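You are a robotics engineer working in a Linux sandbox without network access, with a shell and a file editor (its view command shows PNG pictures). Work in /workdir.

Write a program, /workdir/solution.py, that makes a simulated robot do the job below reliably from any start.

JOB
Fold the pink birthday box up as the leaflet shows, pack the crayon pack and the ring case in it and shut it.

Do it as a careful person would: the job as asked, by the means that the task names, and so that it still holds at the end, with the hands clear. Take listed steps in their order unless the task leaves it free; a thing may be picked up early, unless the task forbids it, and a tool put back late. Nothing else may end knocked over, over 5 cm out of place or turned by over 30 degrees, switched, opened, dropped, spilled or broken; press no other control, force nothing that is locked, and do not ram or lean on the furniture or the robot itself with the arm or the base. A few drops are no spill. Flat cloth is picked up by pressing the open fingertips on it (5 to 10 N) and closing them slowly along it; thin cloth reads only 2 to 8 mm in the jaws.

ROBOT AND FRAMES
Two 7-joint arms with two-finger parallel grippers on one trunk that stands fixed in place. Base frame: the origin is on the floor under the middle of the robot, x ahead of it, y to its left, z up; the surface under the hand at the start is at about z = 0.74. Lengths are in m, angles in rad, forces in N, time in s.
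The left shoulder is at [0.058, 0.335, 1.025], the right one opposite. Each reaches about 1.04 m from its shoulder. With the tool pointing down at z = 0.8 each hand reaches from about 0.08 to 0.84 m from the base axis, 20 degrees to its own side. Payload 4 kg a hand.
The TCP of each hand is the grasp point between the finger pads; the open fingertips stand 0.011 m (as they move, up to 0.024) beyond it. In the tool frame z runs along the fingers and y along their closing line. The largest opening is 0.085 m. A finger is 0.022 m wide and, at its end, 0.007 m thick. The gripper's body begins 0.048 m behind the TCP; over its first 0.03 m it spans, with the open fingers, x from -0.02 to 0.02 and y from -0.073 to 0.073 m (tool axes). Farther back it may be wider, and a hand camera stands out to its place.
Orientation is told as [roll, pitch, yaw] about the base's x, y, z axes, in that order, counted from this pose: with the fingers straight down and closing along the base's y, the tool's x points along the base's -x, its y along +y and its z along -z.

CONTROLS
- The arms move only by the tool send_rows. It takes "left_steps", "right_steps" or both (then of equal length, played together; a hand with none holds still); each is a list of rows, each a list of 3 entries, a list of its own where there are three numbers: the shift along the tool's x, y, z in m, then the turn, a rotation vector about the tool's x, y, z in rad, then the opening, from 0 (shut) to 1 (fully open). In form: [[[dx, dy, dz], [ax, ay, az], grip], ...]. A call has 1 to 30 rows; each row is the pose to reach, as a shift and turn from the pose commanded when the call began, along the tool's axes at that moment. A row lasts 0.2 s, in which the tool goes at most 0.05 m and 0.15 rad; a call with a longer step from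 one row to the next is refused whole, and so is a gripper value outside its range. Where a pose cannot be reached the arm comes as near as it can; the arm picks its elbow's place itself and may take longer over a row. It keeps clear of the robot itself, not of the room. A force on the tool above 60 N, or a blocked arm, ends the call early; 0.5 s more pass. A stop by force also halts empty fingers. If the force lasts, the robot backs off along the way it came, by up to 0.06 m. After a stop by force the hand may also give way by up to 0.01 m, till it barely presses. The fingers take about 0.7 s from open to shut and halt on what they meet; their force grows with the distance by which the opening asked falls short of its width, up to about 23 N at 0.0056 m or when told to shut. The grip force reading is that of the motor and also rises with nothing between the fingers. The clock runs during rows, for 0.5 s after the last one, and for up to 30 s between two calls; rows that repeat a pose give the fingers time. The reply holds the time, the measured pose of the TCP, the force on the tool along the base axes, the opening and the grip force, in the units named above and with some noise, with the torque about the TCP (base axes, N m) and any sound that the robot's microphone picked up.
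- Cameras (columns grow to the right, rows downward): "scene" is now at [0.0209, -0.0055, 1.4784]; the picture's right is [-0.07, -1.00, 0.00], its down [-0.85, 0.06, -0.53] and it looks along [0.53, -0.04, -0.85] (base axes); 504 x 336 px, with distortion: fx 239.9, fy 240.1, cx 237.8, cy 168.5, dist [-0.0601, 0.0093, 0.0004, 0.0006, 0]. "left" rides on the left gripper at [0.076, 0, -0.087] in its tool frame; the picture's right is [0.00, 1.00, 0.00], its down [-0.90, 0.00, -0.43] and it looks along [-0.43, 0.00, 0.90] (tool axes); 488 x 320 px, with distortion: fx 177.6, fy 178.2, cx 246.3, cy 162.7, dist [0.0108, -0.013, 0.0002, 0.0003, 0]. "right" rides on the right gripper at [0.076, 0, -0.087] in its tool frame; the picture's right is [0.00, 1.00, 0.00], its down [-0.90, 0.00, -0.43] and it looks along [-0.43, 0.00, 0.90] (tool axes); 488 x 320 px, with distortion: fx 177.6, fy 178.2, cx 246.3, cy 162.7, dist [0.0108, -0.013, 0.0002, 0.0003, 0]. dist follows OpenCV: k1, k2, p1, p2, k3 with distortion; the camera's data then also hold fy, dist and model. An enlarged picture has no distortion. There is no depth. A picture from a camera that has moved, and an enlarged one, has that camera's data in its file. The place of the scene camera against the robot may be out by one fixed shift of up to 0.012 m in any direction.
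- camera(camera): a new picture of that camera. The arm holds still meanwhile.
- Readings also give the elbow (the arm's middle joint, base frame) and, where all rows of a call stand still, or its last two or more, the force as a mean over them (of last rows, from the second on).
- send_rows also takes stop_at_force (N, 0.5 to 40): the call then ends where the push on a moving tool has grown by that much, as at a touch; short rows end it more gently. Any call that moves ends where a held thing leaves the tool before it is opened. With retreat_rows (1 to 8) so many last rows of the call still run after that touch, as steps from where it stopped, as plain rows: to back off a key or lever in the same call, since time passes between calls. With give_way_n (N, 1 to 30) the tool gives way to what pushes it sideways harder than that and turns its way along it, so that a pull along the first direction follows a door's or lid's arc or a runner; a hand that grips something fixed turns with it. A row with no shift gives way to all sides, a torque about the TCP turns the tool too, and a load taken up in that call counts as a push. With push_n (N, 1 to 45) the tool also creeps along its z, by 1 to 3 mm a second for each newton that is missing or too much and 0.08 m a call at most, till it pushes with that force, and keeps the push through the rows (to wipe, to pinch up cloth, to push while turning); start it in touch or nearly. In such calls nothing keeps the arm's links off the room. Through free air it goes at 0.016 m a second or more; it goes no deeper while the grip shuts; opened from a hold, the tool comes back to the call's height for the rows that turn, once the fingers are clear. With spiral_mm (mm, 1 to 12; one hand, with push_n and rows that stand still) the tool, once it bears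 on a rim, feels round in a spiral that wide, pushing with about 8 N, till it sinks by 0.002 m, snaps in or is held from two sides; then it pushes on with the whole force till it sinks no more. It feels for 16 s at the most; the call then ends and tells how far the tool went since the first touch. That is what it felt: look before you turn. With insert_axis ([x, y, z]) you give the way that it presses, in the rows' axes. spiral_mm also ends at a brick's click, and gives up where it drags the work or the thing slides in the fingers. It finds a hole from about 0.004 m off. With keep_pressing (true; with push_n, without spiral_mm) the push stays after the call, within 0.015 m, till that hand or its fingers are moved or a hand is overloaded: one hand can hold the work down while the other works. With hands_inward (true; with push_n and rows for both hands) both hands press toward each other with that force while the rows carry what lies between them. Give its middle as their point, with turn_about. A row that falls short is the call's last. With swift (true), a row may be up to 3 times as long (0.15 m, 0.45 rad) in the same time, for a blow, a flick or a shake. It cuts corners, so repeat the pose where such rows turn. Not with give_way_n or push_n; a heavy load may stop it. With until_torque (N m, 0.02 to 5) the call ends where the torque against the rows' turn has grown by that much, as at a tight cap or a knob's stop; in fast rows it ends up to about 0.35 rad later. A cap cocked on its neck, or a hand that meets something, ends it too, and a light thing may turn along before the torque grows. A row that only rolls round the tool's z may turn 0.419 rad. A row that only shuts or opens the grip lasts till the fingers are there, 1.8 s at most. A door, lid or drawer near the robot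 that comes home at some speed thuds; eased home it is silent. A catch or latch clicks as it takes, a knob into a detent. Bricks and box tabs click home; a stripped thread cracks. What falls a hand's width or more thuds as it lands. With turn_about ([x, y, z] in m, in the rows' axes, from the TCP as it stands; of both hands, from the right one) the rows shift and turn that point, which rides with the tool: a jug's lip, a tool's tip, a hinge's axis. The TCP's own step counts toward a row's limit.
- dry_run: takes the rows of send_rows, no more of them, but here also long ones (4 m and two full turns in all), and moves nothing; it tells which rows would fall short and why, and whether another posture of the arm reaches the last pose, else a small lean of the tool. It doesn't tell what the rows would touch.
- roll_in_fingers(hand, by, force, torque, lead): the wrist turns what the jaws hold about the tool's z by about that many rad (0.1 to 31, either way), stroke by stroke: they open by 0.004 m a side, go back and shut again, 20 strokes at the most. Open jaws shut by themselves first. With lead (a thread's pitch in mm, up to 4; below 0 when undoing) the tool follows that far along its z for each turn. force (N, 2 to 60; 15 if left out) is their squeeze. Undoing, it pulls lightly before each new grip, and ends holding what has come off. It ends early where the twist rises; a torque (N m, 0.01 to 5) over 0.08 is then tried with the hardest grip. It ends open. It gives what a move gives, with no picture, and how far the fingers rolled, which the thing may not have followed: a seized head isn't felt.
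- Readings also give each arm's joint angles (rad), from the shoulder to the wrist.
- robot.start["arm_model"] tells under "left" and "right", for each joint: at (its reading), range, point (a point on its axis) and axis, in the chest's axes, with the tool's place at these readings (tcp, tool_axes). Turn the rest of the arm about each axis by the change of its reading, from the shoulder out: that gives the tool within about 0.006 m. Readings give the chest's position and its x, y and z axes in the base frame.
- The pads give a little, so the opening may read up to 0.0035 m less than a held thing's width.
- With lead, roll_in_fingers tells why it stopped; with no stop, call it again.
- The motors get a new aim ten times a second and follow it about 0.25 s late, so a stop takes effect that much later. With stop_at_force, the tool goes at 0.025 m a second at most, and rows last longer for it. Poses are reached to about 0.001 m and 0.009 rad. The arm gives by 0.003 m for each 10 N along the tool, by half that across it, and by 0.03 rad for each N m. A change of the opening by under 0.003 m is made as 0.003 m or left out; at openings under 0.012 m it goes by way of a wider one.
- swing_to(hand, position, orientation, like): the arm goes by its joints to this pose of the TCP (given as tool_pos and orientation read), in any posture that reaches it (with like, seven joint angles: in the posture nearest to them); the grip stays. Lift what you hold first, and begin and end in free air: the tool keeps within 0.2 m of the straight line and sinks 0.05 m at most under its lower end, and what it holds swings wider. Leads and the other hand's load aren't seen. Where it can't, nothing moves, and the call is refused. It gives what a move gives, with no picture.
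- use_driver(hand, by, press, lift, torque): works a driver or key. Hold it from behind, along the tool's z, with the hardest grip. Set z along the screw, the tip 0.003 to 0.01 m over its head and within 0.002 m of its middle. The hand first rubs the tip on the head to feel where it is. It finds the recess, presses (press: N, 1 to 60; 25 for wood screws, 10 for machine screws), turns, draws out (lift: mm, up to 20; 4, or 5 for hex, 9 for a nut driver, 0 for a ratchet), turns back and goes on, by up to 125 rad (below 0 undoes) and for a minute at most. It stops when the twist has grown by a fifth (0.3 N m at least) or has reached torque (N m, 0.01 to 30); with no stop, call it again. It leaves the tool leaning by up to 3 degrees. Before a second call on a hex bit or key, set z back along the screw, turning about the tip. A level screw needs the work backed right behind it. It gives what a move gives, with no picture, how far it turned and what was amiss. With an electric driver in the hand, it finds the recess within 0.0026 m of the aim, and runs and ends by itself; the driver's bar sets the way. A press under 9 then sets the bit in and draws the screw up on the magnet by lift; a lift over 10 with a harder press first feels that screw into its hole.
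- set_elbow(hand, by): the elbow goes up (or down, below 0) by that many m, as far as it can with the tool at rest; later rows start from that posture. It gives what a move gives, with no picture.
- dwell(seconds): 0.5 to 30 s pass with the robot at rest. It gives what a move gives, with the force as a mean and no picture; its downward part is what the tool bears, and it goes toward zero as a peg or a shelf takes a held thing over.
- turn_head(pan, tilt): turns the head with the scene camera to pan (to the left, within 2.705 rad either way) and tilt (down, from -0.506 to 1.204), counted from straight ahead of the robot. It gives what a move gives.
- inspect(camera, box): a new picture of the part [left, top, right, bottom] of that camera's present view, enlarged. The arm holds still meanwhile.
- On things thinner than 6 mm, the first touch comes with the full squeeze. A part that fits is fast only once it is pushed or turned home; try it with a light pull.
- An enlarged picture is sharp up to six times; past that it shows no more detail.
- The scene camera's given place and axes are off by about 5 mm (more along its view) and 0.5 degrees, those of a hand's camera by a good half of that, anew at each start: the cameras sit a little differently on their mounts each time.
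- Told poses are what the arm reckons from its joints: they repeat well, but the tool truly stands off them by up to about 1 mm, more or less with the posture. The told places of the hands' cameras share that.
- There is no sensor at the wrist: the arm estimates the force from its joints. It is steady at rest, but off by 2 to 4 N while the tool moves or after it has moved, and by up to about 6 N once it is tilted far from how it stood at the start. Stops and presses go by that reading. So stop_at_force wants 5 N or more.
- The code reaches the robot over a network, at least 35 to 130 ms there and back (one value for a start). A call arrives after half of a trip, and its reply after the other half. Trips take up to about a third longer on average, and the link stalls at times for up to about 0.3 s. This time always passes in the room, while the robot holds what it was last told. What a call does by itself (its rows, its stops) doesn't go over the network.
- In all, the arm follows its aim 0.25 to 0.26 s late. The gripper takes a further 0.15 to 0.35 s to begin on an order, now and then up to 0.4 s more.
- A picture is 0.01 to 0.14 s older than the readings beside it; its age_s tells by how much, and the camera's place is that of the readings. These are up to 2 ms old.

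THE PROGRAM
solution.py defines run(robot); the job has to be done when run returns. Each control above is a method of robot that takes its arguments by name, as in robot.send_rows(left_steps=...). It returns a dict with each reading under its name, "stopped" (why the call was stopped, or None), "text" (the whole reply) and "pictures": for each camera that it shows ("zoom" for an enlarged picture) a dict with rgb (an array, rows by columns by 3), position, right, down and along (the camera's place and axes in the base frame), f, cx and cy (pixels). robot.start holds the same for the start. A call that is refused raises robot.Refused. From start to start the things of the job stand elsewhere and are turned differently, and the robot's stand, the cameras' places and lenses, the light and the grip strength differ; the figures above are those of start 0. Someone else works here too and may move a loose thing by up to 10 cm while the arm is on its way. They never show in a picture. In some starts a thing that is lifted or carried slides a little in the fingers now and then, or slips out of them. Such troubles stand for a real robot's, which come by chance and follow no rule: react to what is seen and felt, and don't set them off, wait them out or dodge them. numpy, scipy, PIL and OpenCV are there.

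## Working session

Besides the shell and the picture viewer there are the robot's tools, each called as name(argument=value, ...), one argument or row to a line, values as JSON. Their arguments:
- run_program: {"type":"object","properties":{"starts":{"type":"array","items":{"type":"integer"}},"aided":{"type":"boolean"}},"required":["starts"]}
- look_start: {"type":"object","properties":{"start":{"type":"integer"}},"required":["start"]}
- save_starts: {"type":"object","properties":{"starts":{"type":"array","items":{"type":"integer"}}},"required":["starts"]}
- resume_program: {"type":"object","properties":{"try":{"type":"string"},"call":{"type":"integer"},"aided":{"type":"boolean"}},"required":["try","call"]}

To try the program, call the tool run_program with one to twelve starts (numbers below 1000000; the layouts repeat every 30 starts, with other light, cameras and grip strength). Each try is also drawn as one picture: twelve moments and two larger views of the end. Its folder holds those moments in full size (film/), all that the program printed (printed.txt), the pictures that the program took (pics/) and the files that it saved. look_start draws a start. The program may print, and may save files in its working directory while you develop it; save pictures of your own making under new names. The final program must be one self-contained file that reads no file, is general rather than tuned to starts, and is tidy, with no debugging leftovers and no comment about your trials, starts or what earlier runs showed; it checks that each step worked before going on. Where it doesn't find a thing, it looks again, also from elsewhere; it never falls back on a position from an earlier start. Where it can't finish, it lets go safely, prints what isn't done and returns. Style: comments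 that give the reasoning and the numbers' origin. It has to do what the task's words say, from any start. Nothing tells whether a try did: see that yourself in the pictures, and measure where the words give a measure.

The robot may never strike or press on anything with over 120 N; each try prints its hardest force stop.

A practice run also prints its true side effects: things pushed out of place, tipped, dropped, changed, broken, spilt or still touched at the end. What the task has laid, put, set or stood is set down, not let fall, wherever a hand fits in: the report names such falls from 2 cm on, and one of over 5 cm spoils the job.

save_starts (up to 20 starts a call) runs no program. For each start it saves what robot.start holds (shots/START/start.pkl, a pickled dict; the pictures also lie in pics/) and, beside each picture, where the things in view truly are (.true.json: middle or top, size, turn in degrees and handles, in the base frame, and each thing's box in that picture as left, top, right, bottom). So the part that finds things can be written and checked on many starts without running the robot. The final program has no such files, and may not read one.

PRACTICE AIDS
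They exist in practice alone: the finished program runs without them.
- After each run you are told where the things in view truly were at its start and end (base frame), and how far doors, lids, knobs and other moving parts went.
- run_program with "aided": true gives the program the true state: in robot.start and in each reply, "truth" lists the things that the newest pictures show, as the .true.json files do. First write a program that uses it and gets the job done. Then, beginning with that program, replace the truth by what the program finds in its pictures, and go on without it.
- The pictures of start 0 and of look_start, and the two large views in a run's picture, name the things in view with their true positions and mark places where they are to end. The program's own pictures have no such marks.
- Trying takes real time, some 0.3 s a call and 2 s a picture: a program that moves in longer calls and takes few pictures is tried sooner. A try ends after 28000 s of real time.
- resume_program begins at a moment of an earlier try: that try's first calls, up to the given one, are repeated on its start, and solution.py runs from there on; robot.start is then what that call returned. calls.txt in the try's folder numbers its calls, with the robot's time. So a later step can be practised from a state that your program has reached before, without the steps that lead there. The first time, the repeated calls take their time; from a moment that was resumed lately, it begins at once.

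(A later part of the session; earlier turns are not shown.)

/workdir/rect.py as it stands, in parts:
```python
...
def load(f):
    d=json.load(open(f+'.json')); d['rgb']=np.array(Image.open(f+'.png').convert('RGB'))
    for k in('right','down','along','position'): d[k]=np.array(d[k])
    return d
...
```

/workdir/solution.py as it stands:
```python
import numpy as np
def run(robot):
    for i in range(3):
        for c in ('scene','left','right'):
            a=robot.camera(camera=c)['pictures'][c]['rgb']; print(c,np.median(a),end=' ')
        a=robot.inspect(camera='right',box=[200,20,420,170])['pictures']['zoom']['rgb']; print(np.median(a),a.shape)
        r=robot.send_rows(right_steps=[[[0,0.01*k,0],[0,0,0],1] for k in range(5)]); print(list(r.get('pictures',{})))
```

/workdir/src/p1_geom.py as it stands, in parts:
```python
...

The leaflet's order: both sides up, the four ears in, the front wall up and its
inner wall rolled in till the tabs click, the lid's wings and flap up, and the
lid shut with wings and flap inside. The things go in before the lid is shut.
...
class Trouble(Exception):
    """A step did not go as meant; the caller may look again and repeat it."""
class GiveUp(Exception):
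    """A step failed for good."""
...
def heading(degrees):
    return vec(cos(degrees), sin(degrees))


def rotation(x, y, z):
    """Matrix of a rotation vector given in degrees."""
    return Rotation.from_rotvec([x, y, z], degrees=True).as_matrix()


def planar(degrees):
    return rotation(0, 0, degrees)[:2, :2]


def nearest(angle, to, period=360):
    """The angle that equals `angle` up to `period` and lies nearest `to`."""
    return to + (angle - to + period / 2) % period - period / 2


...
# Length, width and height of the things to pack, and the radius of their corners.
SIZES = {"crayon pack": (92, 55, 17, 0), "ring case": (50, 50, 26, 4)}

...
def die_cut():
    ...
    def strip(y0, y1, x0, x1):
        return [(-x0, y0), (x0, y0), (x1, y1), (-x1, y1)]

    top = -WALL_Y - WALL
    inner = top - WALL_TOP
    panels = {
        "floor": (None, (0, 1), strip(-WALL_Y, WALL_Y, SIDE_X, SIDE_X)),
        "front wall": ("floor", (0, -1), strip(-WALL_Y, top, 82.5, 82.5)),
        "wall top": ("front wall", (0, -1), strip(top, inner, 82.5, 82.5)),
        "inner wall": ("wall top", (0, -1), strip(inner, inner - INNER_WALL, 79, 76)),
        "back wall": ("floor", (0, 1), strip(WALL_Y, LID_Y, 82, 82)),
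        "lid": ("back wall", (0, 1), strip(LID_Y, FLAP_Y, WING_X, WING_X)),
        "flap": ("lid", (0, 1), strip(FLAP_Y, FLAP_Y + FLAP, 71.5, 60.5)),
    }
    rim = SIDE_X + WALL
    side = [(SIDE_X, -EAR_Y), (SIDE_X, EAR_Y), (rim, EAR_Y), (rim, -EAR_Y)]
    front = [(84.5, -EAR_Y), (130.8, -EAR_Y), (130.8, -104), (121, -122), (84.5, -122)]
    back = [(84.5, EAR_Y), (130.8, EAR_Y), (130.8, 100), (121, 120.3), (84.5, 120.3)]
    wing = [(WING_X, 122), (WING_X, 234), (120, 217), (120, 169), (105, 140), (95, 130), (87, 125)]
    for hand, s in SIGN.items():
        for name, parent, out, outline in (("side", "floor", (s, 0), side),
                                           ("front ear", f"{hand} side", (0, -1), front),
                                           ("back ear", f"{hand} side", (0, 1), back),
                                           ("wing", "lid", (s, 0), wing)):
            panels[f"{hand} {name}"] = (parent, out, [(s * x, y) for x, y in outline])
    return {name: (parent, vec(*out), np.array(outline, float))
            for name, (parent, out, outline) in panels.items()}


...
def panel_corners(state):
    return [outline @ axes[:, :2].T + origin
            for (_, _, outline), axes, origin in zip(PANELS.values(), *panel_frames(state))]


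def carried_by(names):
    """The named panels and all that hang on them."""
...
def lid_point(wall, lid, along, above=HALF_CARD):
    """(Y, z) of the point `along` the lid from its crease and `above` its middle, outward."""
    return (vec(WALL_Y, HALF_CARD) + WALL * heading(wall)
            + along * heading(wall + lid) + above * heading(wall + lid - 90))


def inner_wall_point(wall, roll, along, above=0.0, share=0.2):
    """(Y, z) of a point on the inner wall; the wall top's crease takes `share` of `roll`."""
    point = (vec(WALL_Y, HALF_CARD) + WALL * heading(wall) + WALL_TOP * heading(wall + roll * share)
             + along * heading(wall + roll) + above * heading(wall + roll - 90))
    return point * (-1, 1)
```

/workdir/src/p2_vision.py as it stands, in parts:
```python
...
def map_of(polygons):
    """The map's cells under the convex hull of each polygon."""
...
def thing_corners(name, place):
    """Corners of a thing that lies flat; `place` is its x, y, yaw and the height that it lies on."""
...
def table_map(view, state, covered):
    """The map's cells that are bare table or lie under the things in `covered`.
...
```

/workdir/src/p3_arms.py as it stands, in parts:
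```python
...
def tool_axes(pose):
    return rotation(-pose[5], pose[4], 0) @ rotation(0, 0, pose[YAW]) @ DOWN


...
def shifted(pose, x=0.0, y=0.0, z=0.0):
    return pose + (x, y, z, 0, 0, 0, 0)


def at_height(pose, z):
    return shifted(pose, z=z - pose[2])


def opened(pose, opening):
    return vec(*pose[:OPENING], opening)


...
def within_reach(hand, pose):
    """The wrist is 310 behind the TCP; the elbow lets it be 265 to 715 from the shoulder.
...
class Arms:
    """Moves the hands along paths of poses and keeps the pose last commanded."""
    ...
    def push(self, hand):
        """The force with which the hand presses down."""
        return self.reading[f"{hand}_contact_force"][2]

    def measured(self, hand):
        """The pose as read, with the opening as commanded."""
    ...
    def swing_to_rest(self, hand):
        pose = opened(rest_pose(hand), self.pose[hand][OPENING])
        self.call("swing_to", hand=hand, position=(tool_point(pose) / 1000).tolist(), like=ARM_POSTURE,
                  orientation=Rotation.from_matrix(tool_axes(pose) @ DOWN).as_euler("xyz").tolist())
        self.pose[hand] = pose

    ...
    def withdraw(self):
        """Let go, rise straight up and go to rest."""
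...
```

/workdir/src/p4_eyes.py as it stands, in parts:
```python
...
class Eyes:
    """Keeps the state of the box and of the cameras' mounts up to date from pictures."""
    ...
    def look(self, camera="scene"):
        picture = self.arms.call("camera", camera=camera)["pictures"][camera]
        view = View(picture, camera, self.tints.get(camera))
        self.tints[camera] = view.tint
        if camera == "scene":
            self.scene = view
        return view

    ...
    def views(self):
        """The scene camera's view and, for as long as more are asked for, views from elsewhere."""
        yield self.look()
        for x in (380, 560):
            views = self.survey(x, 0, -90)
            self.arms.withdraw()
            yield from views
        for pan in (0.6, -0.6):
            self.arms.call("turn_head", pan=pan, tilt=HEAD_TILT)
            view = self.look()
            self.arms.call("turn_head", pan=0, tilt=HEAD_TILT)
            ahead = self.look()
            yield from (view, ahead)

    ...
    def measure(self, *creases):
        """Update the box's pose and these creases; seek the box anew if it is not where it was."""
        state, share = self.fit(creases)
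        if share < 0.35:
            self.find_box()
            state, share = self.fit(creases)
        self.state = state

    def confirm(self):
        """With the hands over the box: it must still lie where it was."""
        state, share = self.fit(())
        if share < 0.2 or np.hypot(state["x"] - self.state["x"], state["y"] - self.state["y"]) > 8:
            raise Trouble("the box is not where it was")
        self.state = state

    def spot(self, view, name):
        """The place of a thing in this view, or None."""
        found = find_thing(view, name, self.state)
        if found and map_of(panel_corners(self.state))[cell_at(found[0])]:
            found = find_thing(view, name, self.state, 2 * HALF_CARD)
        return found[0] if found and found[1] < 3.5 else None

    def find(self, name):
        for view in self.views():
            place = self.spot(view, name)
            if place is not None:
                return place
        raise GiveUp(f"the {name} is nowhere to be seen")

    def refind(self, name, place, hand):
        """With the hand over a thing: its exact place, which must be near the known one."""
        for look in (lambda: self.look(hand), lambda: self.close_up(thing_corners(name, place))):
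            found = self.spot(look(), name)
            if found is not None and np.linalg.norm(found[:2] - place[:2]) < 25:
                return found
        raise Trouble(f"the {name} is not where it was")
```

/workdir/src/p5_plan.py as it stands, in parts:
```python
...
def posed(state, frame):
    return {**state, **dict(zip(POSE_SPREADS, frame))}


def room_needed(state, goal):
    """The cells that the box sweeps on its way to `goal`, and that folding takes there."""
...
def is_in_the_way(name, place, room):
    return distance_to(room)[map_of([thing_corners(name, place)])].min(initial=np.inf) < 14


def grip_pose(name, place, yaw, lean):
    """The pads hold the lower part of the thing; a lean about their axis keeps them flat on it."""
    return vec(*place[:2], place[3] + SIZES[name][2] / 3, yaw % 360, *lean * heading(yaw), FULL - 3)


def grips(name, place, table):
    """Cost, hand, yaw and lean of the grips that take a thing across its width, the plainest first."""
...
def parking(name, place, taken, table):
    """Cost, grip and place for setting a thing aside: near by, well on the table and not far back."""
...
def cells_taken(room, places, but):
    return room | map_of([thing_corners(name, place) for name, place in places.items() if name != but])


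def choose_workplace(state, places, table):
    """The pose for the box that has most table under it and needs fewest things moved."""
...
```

View /workdir/v/m.png

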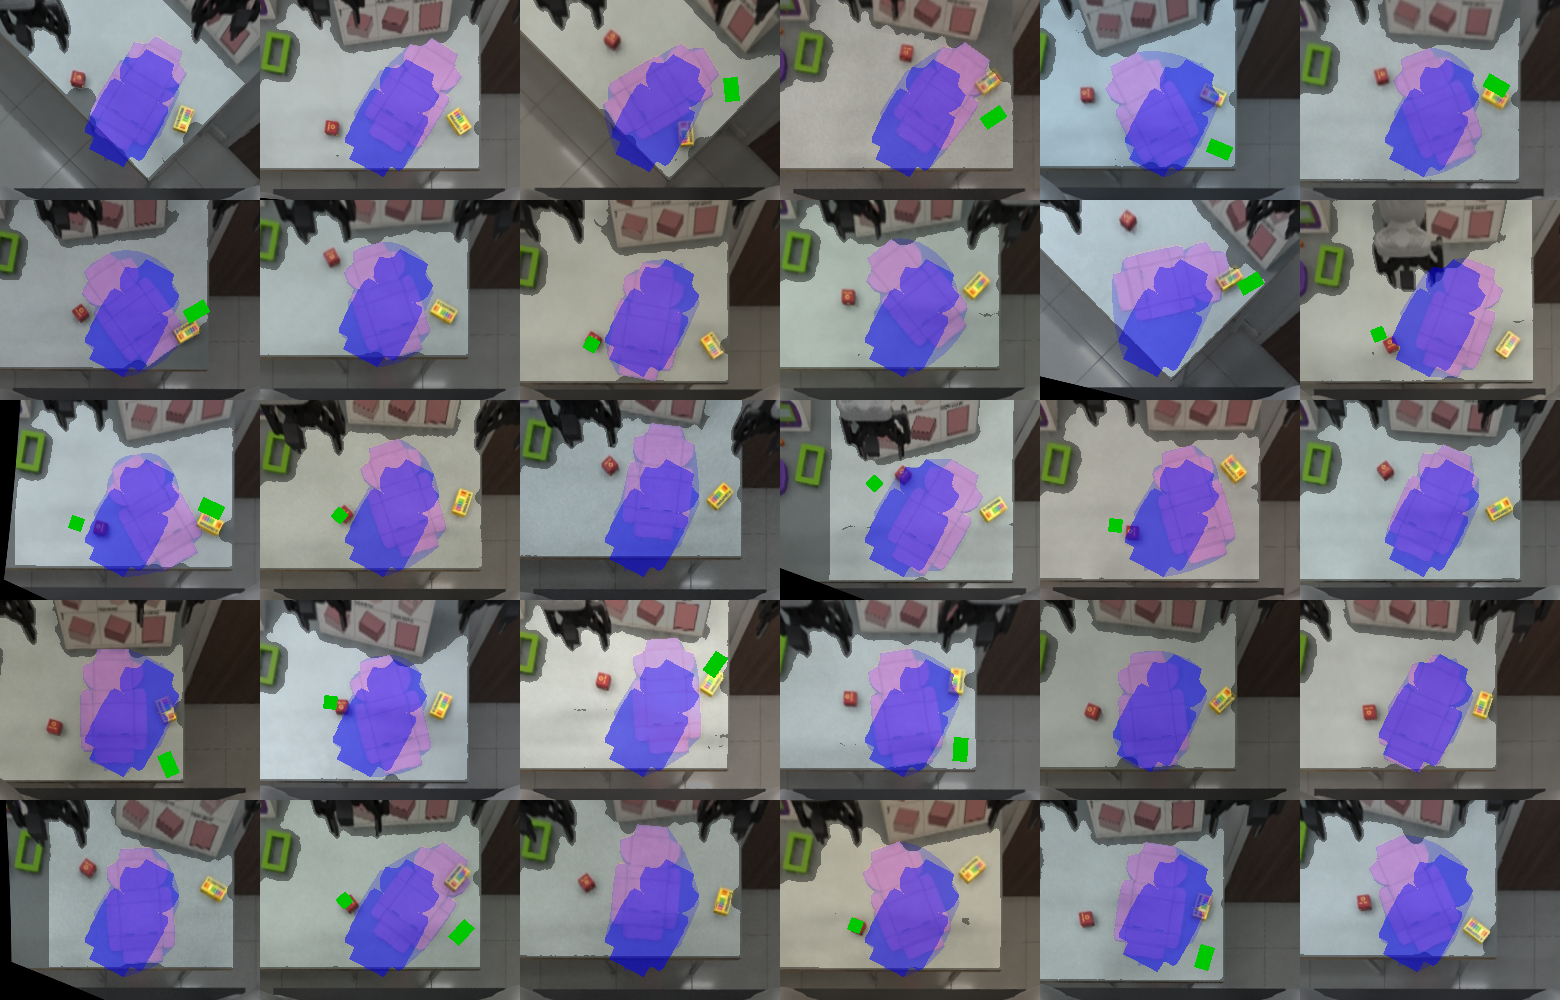

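```bash
cd /workdir; cat > src/p6_job.py <<'E'
# --------------------------------------------------------------------- the job

OVER = 70.0         # fingertips wait at this height, just over the walls, for a last look
PRESS = 10.0        # the arm gives about 2 N a mm, so this much overtravel holds with 20 N
ELASTIC = 8.0       # a crease bent by less than this springs back wholly

# Where the things go, in the box frame, and the hand's yaws there. The pack lies across the
# floor's right half; the case is held front to back, so that no finger comes between them.
BERTHS = {"crayon pack": (25, 4, (90, 270)), "ring case": (-36, 3, (0, 180))}


def box_pose(hand, x, y, z, across=False, lean=(0, 0), opening=0.0, finger=None, low=False):
    """A pose in the box frame.

    The fingers close along X with the camera toward the lid or, if `across`, along Y with the
    camera on the hand's own side. The point given is the middle of the fingertips; with
    `finger`, the inner edge of the tip on that side; with `low`, z is that of the lowest corner.
    """
    pose = vec(x, y, z, 270 - 90 * SIGN[hand] * across, *lean, opening)
    axes = tool_axes(pose)
    if finger is not None:
        pose[:3] -= axes[:, 1] * np.sign(axes[:2, 1] @ finger) * opening / 2
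    if low:     # a fingertip is 22 wide and 7 thick
        pose[2] += 10 * abs(axes[2, 0]) + (opening / 2 + 7) * abs(axes[2, 1])
    return pose


def holding_pose(hand, x, y, z=2 * HALF_CARD, lean=20, back=0):
    """Shut fingers on the card, the wrist leaning out of the other hand's way."""
    return box_pose(hand, x, y, z, True, (SIGN[hand] * lean, back), low=True)


def waits(pose, seconds):
    return [pose] * int(5 * seconds)


class Job:
    def __init__(self, robot):
        self.arms = Arms(robot)
        self.eyes = Eyes(self.arms)
        self.table = self.workplace = None
        self.loose = list(SIZES)
        # The share of a bend that a crease keeps differs from card to card. Too high a
        # first guess bends too little, which a second pass mends.
        self.kept = 0.8

    def steps(self):
        yield "finding the things", self.survey
        for hand in HANDS:
            yield f"raising the {hand} side", lambda: self.raise_panel(f"{hand} side", hand, 0, 90, 80)
        for hand in HANDS:
            yield f"folding the {hand} ears in", lambda: self.fold_ears(hand)
        yield "standing the sides upright", self.square_sides
        yield "raising and locking the front wall", self.fold_front
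        for hand in HANDS:
            yield f"raising the {hand} wing", lambda: self.raise_panel(f"{hand} wing", hand, 193, 97, 89)
        # The flap stays well short of square, so that its spring holds the lid shut.
        yield "raising the lid's flap", lambda: self.raise_panel("flap", "right", 25, 62, 53)
        for name in SIZES:
            yield f"packing the {name}", lambda: self.pack(name)
        yield "shutting the lid", self.shut_lid

    # ---- common means

    def angle(self, crease):
        return self.eyes.state[crease]

    def move(self, paths, **options):
        self.arms.move(paths, self.eyes.frame, **options)

    def approach(self, poses, over=OVER):
        """Bring the hands over these poses and check that nobody has moved the box meanwhile."""
        self.move({hand: [at_height(pose, max(over, CLEAR)), at_height(pose, over)] for hand, pose in poses.items()})
        self.eyes.confirm()

    def repeat(self, act, is_done, tries=4):
        """Act until a look with the hands clear shows the step done."""
        reason = "it did not take"
        for _ in range(tries):
            if is_done():
                return
            try:
                act()
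            except Trouble as trouble:
                reason = str(trouble)
                print(f"Trying again: {reason}.")
            self.arms.withdraw()
        if not is_done():
            raise GiveUp(reason)

    def bend_for(self, rest, most):
        """How far to bend a crease for it to spring back to `rest`."""
        return min(rest / self.kept + ELASTIC, most)

    # ---- getting ready

    def survey(self):
        self.arms.call("turn_head", pan=0, tilt=HEAD_TILT)
        for hand in HANDS:
            self.arms.swing_to_rest(hand)
        self.eyes.calibrate()
        places = {name: self.eyes.find(name) for name in SIZES}
        things = panel_corners(self.eyes.state) + [thing_corners(*each) for each in places.items()]
        self.table = table_map(self.eyes.scene, self.eyes.state, map_of(things))
        self.workplace = choose_workplace(self.eyes.state, places, self.table)

    def make_room(self):
        """Have the box at its workplace, with no loose thing in the way."""
        places, obstacles = {}, []

        def is_ready():
            view = self.eyes.look()
            for name in self.loose:
                place = self.eyes.spot(view, name)
                places[name] = self.eyes.find(name) if place is None else place
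            room = room_needed(self.eyes.state, self.workplace)
            obstacles[:] = [(name, cells_taken(room, places, name)) for name in places
                            if is_in_the_way(name, places[name], room)]
            return not obstacles and (np.abs(self.eyes.frame - self.workplace) < (20, 20, 5)).all()

        def clear():
            if not obstacles:
                return self.drag_box()
            name, taken = obstacles[0]
            _, grip, goal = parking(name, places[name], taken, self.table)
            if grip is None:
                raise GiveUp(f"there is no free place for the {name}")
            hand, yaw, lean = grip
            self.carry(name, places[name], grip, grip_pose(name, goal, yaw, lean))

        self.repeat(clear, lambda: self.eyes.measure() or is_ready(), tries=7)

    def drag_box(self):
        """Press the open fingers on the card and slide it: rubber grips card better than the table."""
        y = 20 if len(self.loose) == len(SIZES) else WALL_Y + WALL / 2
        hand = "left" if self.eyes.state["y"] > 0 else "right"
        on = box_pose(hand, 0, y, 2 * HALF_CARD, opening=FULL - 1)
        self.approach({hand: on})
        self.move({hand: [shifted(on, z=10)]}, step=15)
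        self.move({hand: [shifted(on, z=-PRESS)]}, step=5)
        self.arms.move({hand: [shifted(on, z=-PRESS)]}, self.workplace, step=8, turn=3)
        self.eyes.state = posed(self.eyes.state, self.workplace)

    def carry(self, name, place, grip, goal):
        """Take a thing, carry it just high enough and set it down with the hand at `goal`."""
        hand, yaw, lean = grip
        length, width, _, _ = SIZES[name]
        start = grip_pose(name, place, yaw, lean)
        self.arms.move({hand: [at_height(start, CLEAR), at_height(start, OVER)]})
        place = self.eyes.refind(name, place, hand)
        start = grip_pose(name, place, nearest(place[2], yaw, 90 if length == width else 180), lean)
        self.arms.move({hand: [at_height(start, 35), start]}, step=15)
        # Asking for 6 less than the width gives the full squeeze.
        start, goal = opened(start, width - 6), opened(goal, width - 6)
        self.arms.move({hand: waits(start, 1)})
        if abs(self.arms.width(hand) - width) > 4:
            raise Trouble(f"the fingers did not close on the {name}")
        lift = RIM + 12 if self.angle("left side") > 20 else 20
        self.arms.move({hand: [shifted(start, z=lift), shifted(goal, z=lift), shifted(goal, z=8)]},
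                       step=20, carrying=True)
        self.arms.move({hand: [shifted(goal, z=-1)]}, step=4, carrying=True)
        self.arms.move({hand: waits(opened(goal, width + 9), 0.8)})

    # ---- folding

    def raise_panel(self, name, hand, where, rest, least):
        """Fold a flat panel up at `where` along its crease, so that it stays at about `rest`."""
        bends = []

        def is_up():
            self.eyes.measure(*carried_by([name]))
            if bends and 0.4 < self.angle(name) / (bends[-1] - ELASTIC) < 0.9 and bends[-1] < 145:
                self.kept = self.angle(name) / (bends[-1] - ELASTIC)
            return self.angle(name) >= least or (bends and bends[-1] >= most and self.angle(name) > least - 15)

        def act():
            self.make_room()
            end = max([self.bend_for(rest, most)] + [min(bend + 8, most) for bend in bends])
            self.bend_panel(name, hand, where, end)
            bends.append(end)

        # A side stops at 150, where its ears meet the floor.
        most = 158 if "side" in name else 178
        self.repeat(act, is_up)

    def bend_panel(self, name, hand, where, end):
        """Lift a panel's edge with the outer fingertip, get behind it and push it over to `end`."""
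        _, out, outline = PANELS[name]
        length = np.ptp(outline @ out)
        hinge = out * (outline[0] @ out) + np.abs(out[::-1]) * where
        other = OTHER[hand]
        hold = holding_pose(other, 35 * SIGN[other], where if out[0] else FLAP_Y - 75)

        def finger(away, z, angle=0):
            # A slight lean keeps the inner finger off the card; later it closes up, to stay off the floor.
            return box_pose(hand, *hinge + out * away, z, bool(out[1]), out * np.interp(angle, (80, 130), (3.5, 20)),
                            np.interp(angle, (65, 100), (FULL, 30)), out)

        def behind(angle):
            """The fingertip on the panel's outer face, 11 short of its edge."""
            if angle < 85:
                return finger(length * cos(angle) + HALF_CARD * sin(angle) - np.interp(angle, (30, 75), (4, 0)),
                              max(3, length * sin(angle) - 9.5), angle)
            return finger(*(length - 11) * heading(angle) + HALF_CARD * vec(sin(angle), 1 - cos(angle)), angle)

        is_flat = self.angle(name) < 12
        first = max(18, self.angle(name) - 15)
        # The fingertip is set on the table itself, to be sure that it is below the card's top.
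        beside = finger(length + 7, -1.2) if is_flat else shifted(behind(first), *7 * out)
        self.approach({other: hold, hand: beside})
        self.move({other: [shifted(hold, z=10)], hand: [shifted(beside, z=12)]}, step=20)
        self.move({other: [shifted(hold, z=-PRESS)], hand: [beside] * 2}, step=7)
        if is_flat:
            # Pushed 6 into the cut edge, the pad lifts it by friction; the crease then keeps a gap.
            self.move({hand: [finger(length - 6, -1.2)]}, step=5)
            self.move({hand: [finger(*(length - 6) * heading(a)) for a in (2, 5, 9, 14, 20, 27, 35, 42, 42)]}, step=8)
            self.move({hand: [finger(*(length + 2) * heading(30)), finger(*(length + 7) * heading(15)),
                              finger(length + 7, 3)]}, step=12)
        self.move({hand: [behind(a) for a in np.arange(first, end, 9)] + waits(behind(end), 3)}, step=10)
        back = [behind(a) for a in np.arange(end - 15, self.kept * end - 25, -15)]
        self.move({hand: back + [shifted(back[-1], z=30)]}, step=20)

    def fold_ears(self, hand):
        ears = {f"{hand} front ear": -1, f"{hand} back ear": 1}
        bends = []

        def left_out():
            return [name for name in ears if self.angle(name) < (68 if bends and bends[-1] >= 165 else 80)]

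        def are_in():
            self.eyes.measure(f"{hand} side", *ears)
            return not left_out()

        def act():
            self.make_room()
            end = max([self.bend_for(90, 165)] + [min(bend + 10, 165) for bend in bends])
            hold = holding_pose(OTHER[hand], -35 * SIGN[hand], 0)
            sweeps = [self.ear_sweep(hand, ears[name], self.angle(name), end) for name in left_out()]
            self.approach({OTHER[hand]: hold, hand: sweeps[0][0]})
            self.move({OTHER[hand]: [shifted(hold, z=10)]}, step=20)
            self.move({OTHER[hand]: [shifted(hold, z=-PRESS)]}, step=7)
            for sweep in sweeps:
                self.move({hand: [at_height(sweep[0], OVER), sweep[0]]}, step=25)
                self.move({hand: sweep + [at_height(sweep[-1], OVER)]}, step=13)
            bends.append(end)

        self.repeat(act, are_in)

    def ear_sweep(self, hand, toward, angle, end):
        """Shut fingers go round the ear's upright crease, low down, where they tilt the side least."""
        s = SIGN[hand]

        def behind(a, gap=0):
            along, out = vec(-s * sin(a), toward * cos(a)), vec(s * cos(a), toward * sin(a))
            # The fingers' half width: 11 by 7 at the tips, 7.5 by 13 higher up.
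            half = max(np.abs(out) @ (7, 11), np.abs(out) @ (13, 7.5))
            return box_pose(hand, *vec(s * (SIDE_X + 1), toward * EAR_Y) + 38 * along + (HALF_CARD + half + gap) * out, 17)

        first = max(0, angle - 15)
        return ([behind(first, 12 if first else 35)] + [behind(a) for a in np.arange(first, end, 12)]
                + waits(behind(end), 2.5) + [behind(a) for a in np.arange(end - 20, self.kept * end - 30, -15)])

    def square_sides(self):
        """Folding the ears pushes the sides out a little; both hands press them back at once."""
        def outside(hand, x):
            return box_pose(hand, SIGN[hand] * x, 0, 38, True, (SIGN[hand] * 4, 0))

        def are_upright():
            self.eyes.measure(*(f"{hand} side" for hand in HANDS))
            return min(self.angle(f"{hand} side") for hand in HANDS) > (72 if pressed else 86)

        def act():
            self.make_room()
            self.approach({hand: outside(hand, 125) for hand in HANDS})
            self.move({hand: [outside(hand, 125)] for hand in HANDS}, step=15)
            self.move({hand: waits(outside(hand, SIDE_X + 11.5), 1.2) + [outside(hand, 110)] for hand in HANDS}, step=8)
            pressed.append(True)

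        pressed = []
        self.repeat(act, are_upright)

    def fold_front(self):
        def is_locked():
            if self.arms.clicks > clicks:
                self.eyes.state.update({"front wall": 90, "wall top": 79, "inner wall": 101})
                self.eyes.measure()
                return True
            self.eyes.measure("front wall", *ROLL)
            return False

        def act():
            self.make_room()
            self.lock_front()

        clicks = self.arms.clicks
        self.repeat(act, is_locked)

    def lock_front(self):
        """The right hand works between the inner wall's tabs, the left one holds the floor."""
        def near(y, z, opening=FULL, lean=3.5):
            return box_pose("right", 6, y, z, True, (0, -lean), opening, (0, -1))

        def far(y, z, opening, lean):
            return box_pose("right", 6, y, z, True, (0, -lean), opening, (0, 1))

        def back_of_far(point):
            return far(*point - 7 * heading(20), 36, 20)

        def work(*poses, step=10):
            self.move({"right": poses}, step=step)

        hold = holding_pose("left", 0, 44, back=12)
        is_flat = self.angle("front wall") < 25
        tip = inner_wall_point(0, 0, INNER_WALL)[0]
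        start = near(tip - 7, -1.2) if is_flat else back_of_far(vec(-135, 72))
        self.approach({"left": hold, "right": start}, OVER if is_flat else 120)
        self.move({"left": [shifted(hold, z=10)], "right": [shifted(start, z=12)]}, step=20)
        self.move({"left": [shifted(hold, z=-PRESS - 3)], "right": [start] * 2}, step=7)
        if is_flat:
            # Lift the inner wall by its edge, as the other panels, and pinch it upright.
            work(near(tip + 6, -1.2), step=5)
            work(*(near(*inner_wall_point(0, a, INNER_WALL - 6, HALF_CARD, 0.5)) for a in (2, 5, 9, 14, 20, 27, 35, 43)),
                 near(-147, 35), near(-137, 37), near(-126, 36), step=8)
            work(*(near(-126, 26, opening, 0) for opening in np.linspace(FULL, 8, 14)), *waits(near(-123.5, 26, 0, 0), 1))
            if not 1.5 < self.arms.width("right") < 6:
                raise Trouble("the fingers did not close on the inner wall")
            # Carried upright, the inner wall draws the front wall up.
            work(*(near(*inner_wall_point(a, 90 - a, 20), 0, 0) for a in range(10, 91, 10)), *waits(near(-63, 79, 0, 0), 3))
            # The near finger tips it inward and creases it, so that it stays up when let go.
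            work(*waits(near(-63, 79, 12, 0), 0.6), *(near(*inner_wall_point(90, 5, 24, HALF_CARD), w, 0) for w in (20, 28, 36, 44)))
            rolls = [near(*inner_wall_point(90, roll, 30, HALF_CARD), 44, 0) for roll in range(20, 121, 10)]
            work(*rolls, *waits(rolls[-1], 3), step=6)
            work(*(near(*inner_wall_point(*angles, 30, HALF_CARD), 44, 0)
                   for angles in ((90, 90), (80, 70), (60, 60), (40, 50), (30, 40))), step=15)
            start = back_of_far(vec(-135, 72))
            work(at_height(near(-135, 0, 44, 0), 120), at_height(start, 120), start, step=30)
        # Now the far finger rolls it over, while the near one stays outside the front wall...
        work(*(back_of_far(inner_wall_point(*each, HALF_CARD)) for each in
               ((50, 65, 26), (70, 70, 26), (85, 80, 26), (90, 90, 30))), step=6)
        for roll, opening, lean in ((90, 32, 15), (105, 32, 12), (120, 31, 8), (135, 28, 4),
                                    (150, 22, 0), (165, 16, 0), (178, 10, 0)):
            work(*waits(far(*inner_wall_point(90, roll, 26, HALF_CARD, 0.5), opening, lean), 0.6))
        # ...so that shutting the fingers squeezes the two walls together.
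        pinch = far(-63.1, 26.6, 0, 0)
        work(*waits(pinch, 0.6))
        # The tabs reach their slots only when the wall's top is pressed down with some 30 N.
        top = holding_pose("left", -60, -62, RIM, 30)
        self.move({"left": [at_height(hold, 25), at_height(hold, 90), shifted(top, z=30), shifted(top, z=10)]}, step=20)
        self.move({"left": [shifted(top, z=-9)]}, step=4)
        clicks = self.arms.clicks
        for opening, deeper in ((6, 0), (9.3, 0), (9.3, 6), (0, 10), (0, 16)):
            work(*waits(opened(shifted(pinch, z=-deeper), opening), 0.6), step=4)
            if self.arms.clicks >= clicks + 2:
                break
        self.move({"left": [shifted(top, z=20)], "right": waits(opened(pinch, 40), 1)}, step=10)

    # ---- packing

    def pack(self, name):
        x, y, yaws = BERTHS[name]
        found = []

        def is_in():
            self.eyes.measure()
            found[:] = [self.eyes.find(name)]
            corners = (thing_corners(name, found[0])[:, :2] - self.eyes.frame[:2]) @ planar(self.eyes.frame[2])
            return (np.abs(corners) < (SIDE_X, WALL_Y)).all()

        def act():
            frame = self.eyes.frame
            berth = vec(*frame[:2] + planar(frame[2]) @ (x, y), 0, 2 * HALF_CARD)
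            for _, hand, yaw, lean in grips(name, found[0], self.table):
                for goal in sorted((grip_pose(name, berth, frame[2] + each, lean) for each in yaws),
                                   key=lambda goal: abs(goal[YAW] - 180 + 30 * SIGN[hand])):
                    if within_reach(hand, goal):
                        return self.carry(name, found[0], (hand, yaw, lean), goal)
            raise GiveUp(f"the {name} is out of reach")

        self.repeat(act, is_in)
        self.loose.remove(name)

    # ---- shutting

    def shut_lid(self):
        def is_shut():
            self.eyes.measure("back wall", "lid")
            return self.angle("back wall") > 80 and self.angle("back wall") + self.angle("lid") > 176

        def act():
            if self.angle("back wall") < 15:
                self.make_room()
            self.raise_lid()
            self.tuck_flap()

        self.repeat(act, is_shut)

    def raise_lid(self):
        """Bring the back wall upright and the lid most of the way over, wings between the sides."""
        def on_wing(wall, opening, above=20):
            return box_pose("right", WING_X, *lid_point(wall, 0, 75, -above), lean=(0, 15 - wall), opening=opening)

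        def behind(point, lean, x, aside=15):
            """The narrow side of the shut fingers against this point."""
            return box_pose("right", x, *point + 11 * heading(-lean), lean=(aside, lean))

        corner = holding_pose("left", -70, -65, RIM, 30)
        is_flat = self.angle("back wall") < 15
        start = on_wing(0, 36) if is_flat else behind(vec(248, 32), 18, 0)
        self.approach({"left": corner, "right": start}, CLEAR)
        self.move({"left": [shifted(corner, z=12)], "right": [shifted(start, z=35)]}, step=20)
        self.move({"left": [shifted(corner, z=-8)], "right": [start]}, step=9)
        if is_flat:
            # Lifted by a wing, the back wall keeps a bend that lets the fingers in under the lid.
            self.move({"right": waits(on_wing(0, 0), 1)})
            if not 1.2 < self.arms.width("right") < 6:
                raise Trouble("the fingers did not close on the wing")
            self.move({"right": [on_wing(a, 0) for a in range(3, 64, 6)] + waits(on_wing(63, 0), 2)}, step=15)
            self.move({"right": [on_wing(a, 0) for a in (56, 48, 40, 34)] + waits(on_wing(34, 36), 0.8)
                       + [on_wing(34, 36, 70)]}, step=15)
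            self.move({"right": [behind(vec(190, 160), 0, 40), behind(vec(250, 140), 10, 0), behind(vec(245, 38), 18, 0)]})
        # The push moves down toward the crease, so that the wall rises before the lid turns:
        # else the wings would jam on the back ears. It keeps in line with the holding hand.
        path = [behind(lid_point(wall, lid, LID + HALF_CARD) - 30 * heading(90 - lean), lean, 0)
                for wall, lid, lean in ((30, 3, 20), (43, 5, 22))]
        path += [behind(lid_point(wall, lid, along), lean, x, 15 if wall < 80 else 8)
                 for wall, lid, along, lean, x in ((55, 7, 94, 25, -15), (64, 10, 75, 25, -30), (73, 10, 50, 25, -50),
                                                   (83, 10, 35, 25, -50), (90, 15, 32, 25, -50), (90, 30, 32, 22, -50),
                                                   (90, 45, 32, 18, -50), (90, 60, 32, 15, -50))]
        self.move({"right": path}, step=7, turn=4)

    def tuck_flap(self):
        """The right hand holds box and lid at the lid's crease; the left one guides the flap in."""
        def on_crease(lid, along=8, deeper=0):
            """The flat of the fingertips on the lid; leaning them turns it."""
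            return shifted(box_pose("right", -50, *lid_point(90, lid, along), lean=(0, 90 - lid)), z=-deeper)

        def guide(y, z):
            return box_pose("left", -30, y - 11, z)

        def behind_flap(angle):
            y, z = lid_point(90, 62, LID, 0) + FLAP * heading(152 + angle)
            return guide(y - HALF_CARD, max(z - 10, RIM + 4))

        self.move({"right": [on_crease(62, 20, -1), on_crease(62)]}, step=5)
        self.move({"right": [on_crease(62, deeper=12)]}, step=4)
        first = self.angle("flap")
        self.move({"left": [holding_pose("left", -70, -65, RIM + 8, 30), box_pose("left", -75, -120, 80, True, (-20, 0)),
                            shifted(behind_flap(first), y=-20)]}, step=15)
        self.move({"left": [behind_flap(a) for a in np.linspace(first, 101, 7)]}, step=4)
        # The flap's edge slides down the guide and in behind the inner wall, whose face is at -58.
        self.move({"right": [on_crease(lid, deeper=15) for lid in (66, 70, 74, 78)], "left": [guide(-56, RIM + 4)]},
                  step=3, turn=1)
        self.move({"left": [guide(-80, RIM + 8), guide(-80, CLEAR)]}, step=15)
        top = box_pose("left", -30, -35, RIM, lean=(-15, -15), low=True)
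        self.move({"left": [shifted(top, z=55), shifted(top, z=25)],
                   "right": [on_crease(78, deeper=-10), on_crease(60, -20, -40)]}, step=8)
        self.move({"left": waits(shifted(top, z=-4), 3)}, step=3)
        self.move({"left": [shifted(top, z=20)]}, step=5)


def run(robot):
    job = Job(robot)
    steps = job.steps()
    for what, step in steps:
        try:
            step()
        except (GiveUp, Trouble) as failure:
            print(f"Not done: {', '.join([what] + [later for later, _ in steps])}. Reason: {failure}.")
            try:
                job.arms.withdraw()
            except Trouble as trouble:
                print(f"The hands could not be drawn back: {trouble}.")
            return
    print("The box is folded, packed and shut.")
E
cat > src/dev.py <<'E'


# ================================================================= development harness
import pickle, time, traceback
np.set_printoptions(precision=1, suppress=True, linewidth=220)
DEV = dict(n=0, T={}, seen={}, k=0)
TR = open("trace.txt", "w", buffering=1)
def short(k): return "".join(w[0] for w in k.split())
def tname(n): return n.replace("pink birthday box", "").replace("lid wing", "wing").replace("lid flap", "flap").strip() or "box"
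def take(rep):
    for t in rep.get("truth") or []: DEV["T"][tname(t["name"])] = dict(t, n=DEV["n"])
def true_frame():
    b = DEV["T"].get("box")
    return None if b is None else vec(b["centre"][0] * 1000, b["centre"][1] * 1000, b["yaw"])
_call = Arms.call
def call(self, control, **kw):
    DEV["n"] += 1
    rep = _call(self, control, **kw); take(rep)
    job = DEV["job"]; fr = job.eyes.frame; B = rotation(0, 0, fr[2]); out = []
    if control == "send_rows":
        for h in HANDS:
            if f"{h}_steps" in kw or abs(self.push(h)) > 6:
                p = self.measured(h); f = B.T @ vec(*self.reading[f"{h}_contact_force"])
                out.append("%s %s F%s w%.1f" % (h[0], np.round(B.T @ (p[:3] - (*fr[:2], 0))), np.round(f), self.width(h)))
    for k, t in DEV["T"].items():
        if t["n"] != DEV["n"]: continue
        if "now" in t and k in PANELS:
            if abs(t["now"] - DEV["seen"].get(k, 0)) > 1.9: out.append("%s=%.0f" % (short(k), t["now"])); DEV["seen"][k] = t["now"]
        elif k in ("box", "crayon pack", "ring case") and "centre" in t:
            v = vec(*vec(*t["centre"]) * 1000, t["yaw"], t.get("tilt", 0)); old = DEV["seen"].get(k)
            if old is None or np.abs(v - old).max() > 1.9: out.append("%s@%s" % (short(k), np.round(v))); DEV["seen"][k] = v
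    extra = {k: v for k, v in rep.items() if (k == "stopped" and v) or k == "heard" or "approached" in k}
    print(DEV["n"], "%.0f" % rep.get("t", 0), "" if control == "send_rows" else control, *out, str(extra)[:200] if extra else "", file=TR)
    if extra and list(extra) != ["heard"] or "thud" in str(extra): print("  !", DEV["n"], str(extra)[:130])
    return rep
Arms.call = call
def dump(tag, *data):
    DEV["k"] += 1
    pickle.dump((data, {k: t for k, t in DEV["T"].items()}, DEV["n"]), open("%s_%03d.pkl" % (tag, DEV["n"]), "wb"))
def vdata(v): return dict(camera=v.camera, tint=v.tint, picture=dict(rgb=v.rgb, position=v.centre / 1000, right=v.axes[0], down=v.axes[1], along=v.axes[2], f=v.focal[0], fy=v.focal[1], cx=v.middle[0], cy=v.middle[1], dist=v.dist))
_fc = fit_creases
def fit_creases(view, state, creases):
    new, share = _fc(view, state, creases)
    dump("fit", vdata(view), state, list(creases)); tf = true_frame()
    msg = "share %.2f " % share + " ".join("%s=%.0f" % (short(k), new[k]) for k in creases)
    if tf is not None and DEV["T"]["box"]["n"] == DEV["n"]:
        e = vec(new["x"], new["y"], new["yaw"]) - tf
        errs = {short(k): round(new[k] - DEV["T"][k]["now"]) for k in CREASES if k in DEV["T"] and DEV["T"][k]["n"] == DEV["n"] and abs(new[k] - DEV["T"][k]["now"]) > 4}
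        msg += " err %s %s" % (e, errs or "")
        if np.abs(e).max() > 3 or any(abs(v) > 8 and k not in ("wt", "iw") for k, v in errs.items()): print("  ? fit", DEV["n"], msg)
    print("    fit", msg, file=TR)
    return new, share
_ft = find_thing
def find_thing(view, name, state, base=0.0):
    r = _ft(view, name, state, base); t = DEV["T"].get(name)
    if not base: dump("thing" + name[0], vdata(view), state, name)
    msg = "%s %s %s" % (view.camera, name, r and (np.round(r[0]), round(r[1], 1)))
    if r and t: msg += " err %s" % vec(*r[0][:2] - vec(*t["centre"][:2]) * 1000, nearest(r[0][2] - t["yaw"], 0, 180 if name[0] == "c" else 90))
    print("    thing", msg, file=TR)
    return r
_cal = calibrate
def calibrate(views, state):
    dump("cal", [vdata(v) for v in views], state)
    r = _cal(views, state); tf = true_frame()
    print("cal", r and tf is not None and vec(r["x"], r["y"], r["yaw"]) - tf)
    return r
def run(robot):
    job = DEV["job"] = Job(robot); take(robot.start); first = 0; saved = {}
    if RESUME:
        saved = pickle.load(open("/workdir/runs/%s/state.pkl" % RESUME[0], "rb"))
        first, job.arms.pose, d, e = saved[RESUME[1]]; job.__dict__.update(d); job.eyes.__dict__.update(e); DEV["n"] = RESUME[1]
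        job.eyes.look()
    for i, (what, step) in enumerate(job.steps()):
        if i < first: continue
        if i >= LAST: break
        saved[DEV["n"]] = pickle.loads(pickle.dumps((i, job.arms.pose, {k: v for k, v in job.__dict__.items() if k not in ("arms", "eyes")}, dict(state=job.eyes.state, tints=job.eyes.tints))))
        pickle.dump(saved, open("state.pkl", "wb")); n = DEV["n"]
        print("==", i, what, file=TR)
        try: step()
        except Exception as e:
            print("FAILED", n, what, repr(e))
            if not isinstance(e, (GiveUp, Trouble)): print(traceback.format_exc()[-700:])
            break
        A = {k: t["now"] for k, t in DEV["T"].items() if "now" in t and k in PANELS}; old = DEV.get("A", {})
        print(n, what.split(" the ")[-1], *("%s=%.0f" % (short(k), v) for k, v in A.items() if abs(v - old.get(k, 0)) > 2.5), "k%.2f" % job.kept if job.kept != DEV.get("kept") else "", end=" | ")
        DEV["A"] = A; DEV["kept"] = job.kept
    print("t=%.0f" % job.arms.reading["t"], DEV["n"])
E
cat > build.sh <<'E'
#!/bin/bash
# build.sh final | build.sh dev LAST [run call]
cd /workdir
first=1; : > solution.py
for f in src/p?_*.py; do [ $first = 1 ] || printf '\n\n' >> solution.py; first=0; cat $f >> solution.py; done
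if [ "$1" = dev ]; then
  cat src/dev.py >> solution.py
  echo "LAST = ${2:-99}" >> solution.py
  if [ -n "$3" ]; then echo "RESUME = ('$3', $4)" >> solution.py; else echo "RESUME = None" >> solution.py; fi
fi
python -m py_compile solution.py && wc -l solution.py
E
chmod +x build.sh; ./build.sh dev 7
```

```text
1517 solution.py
```

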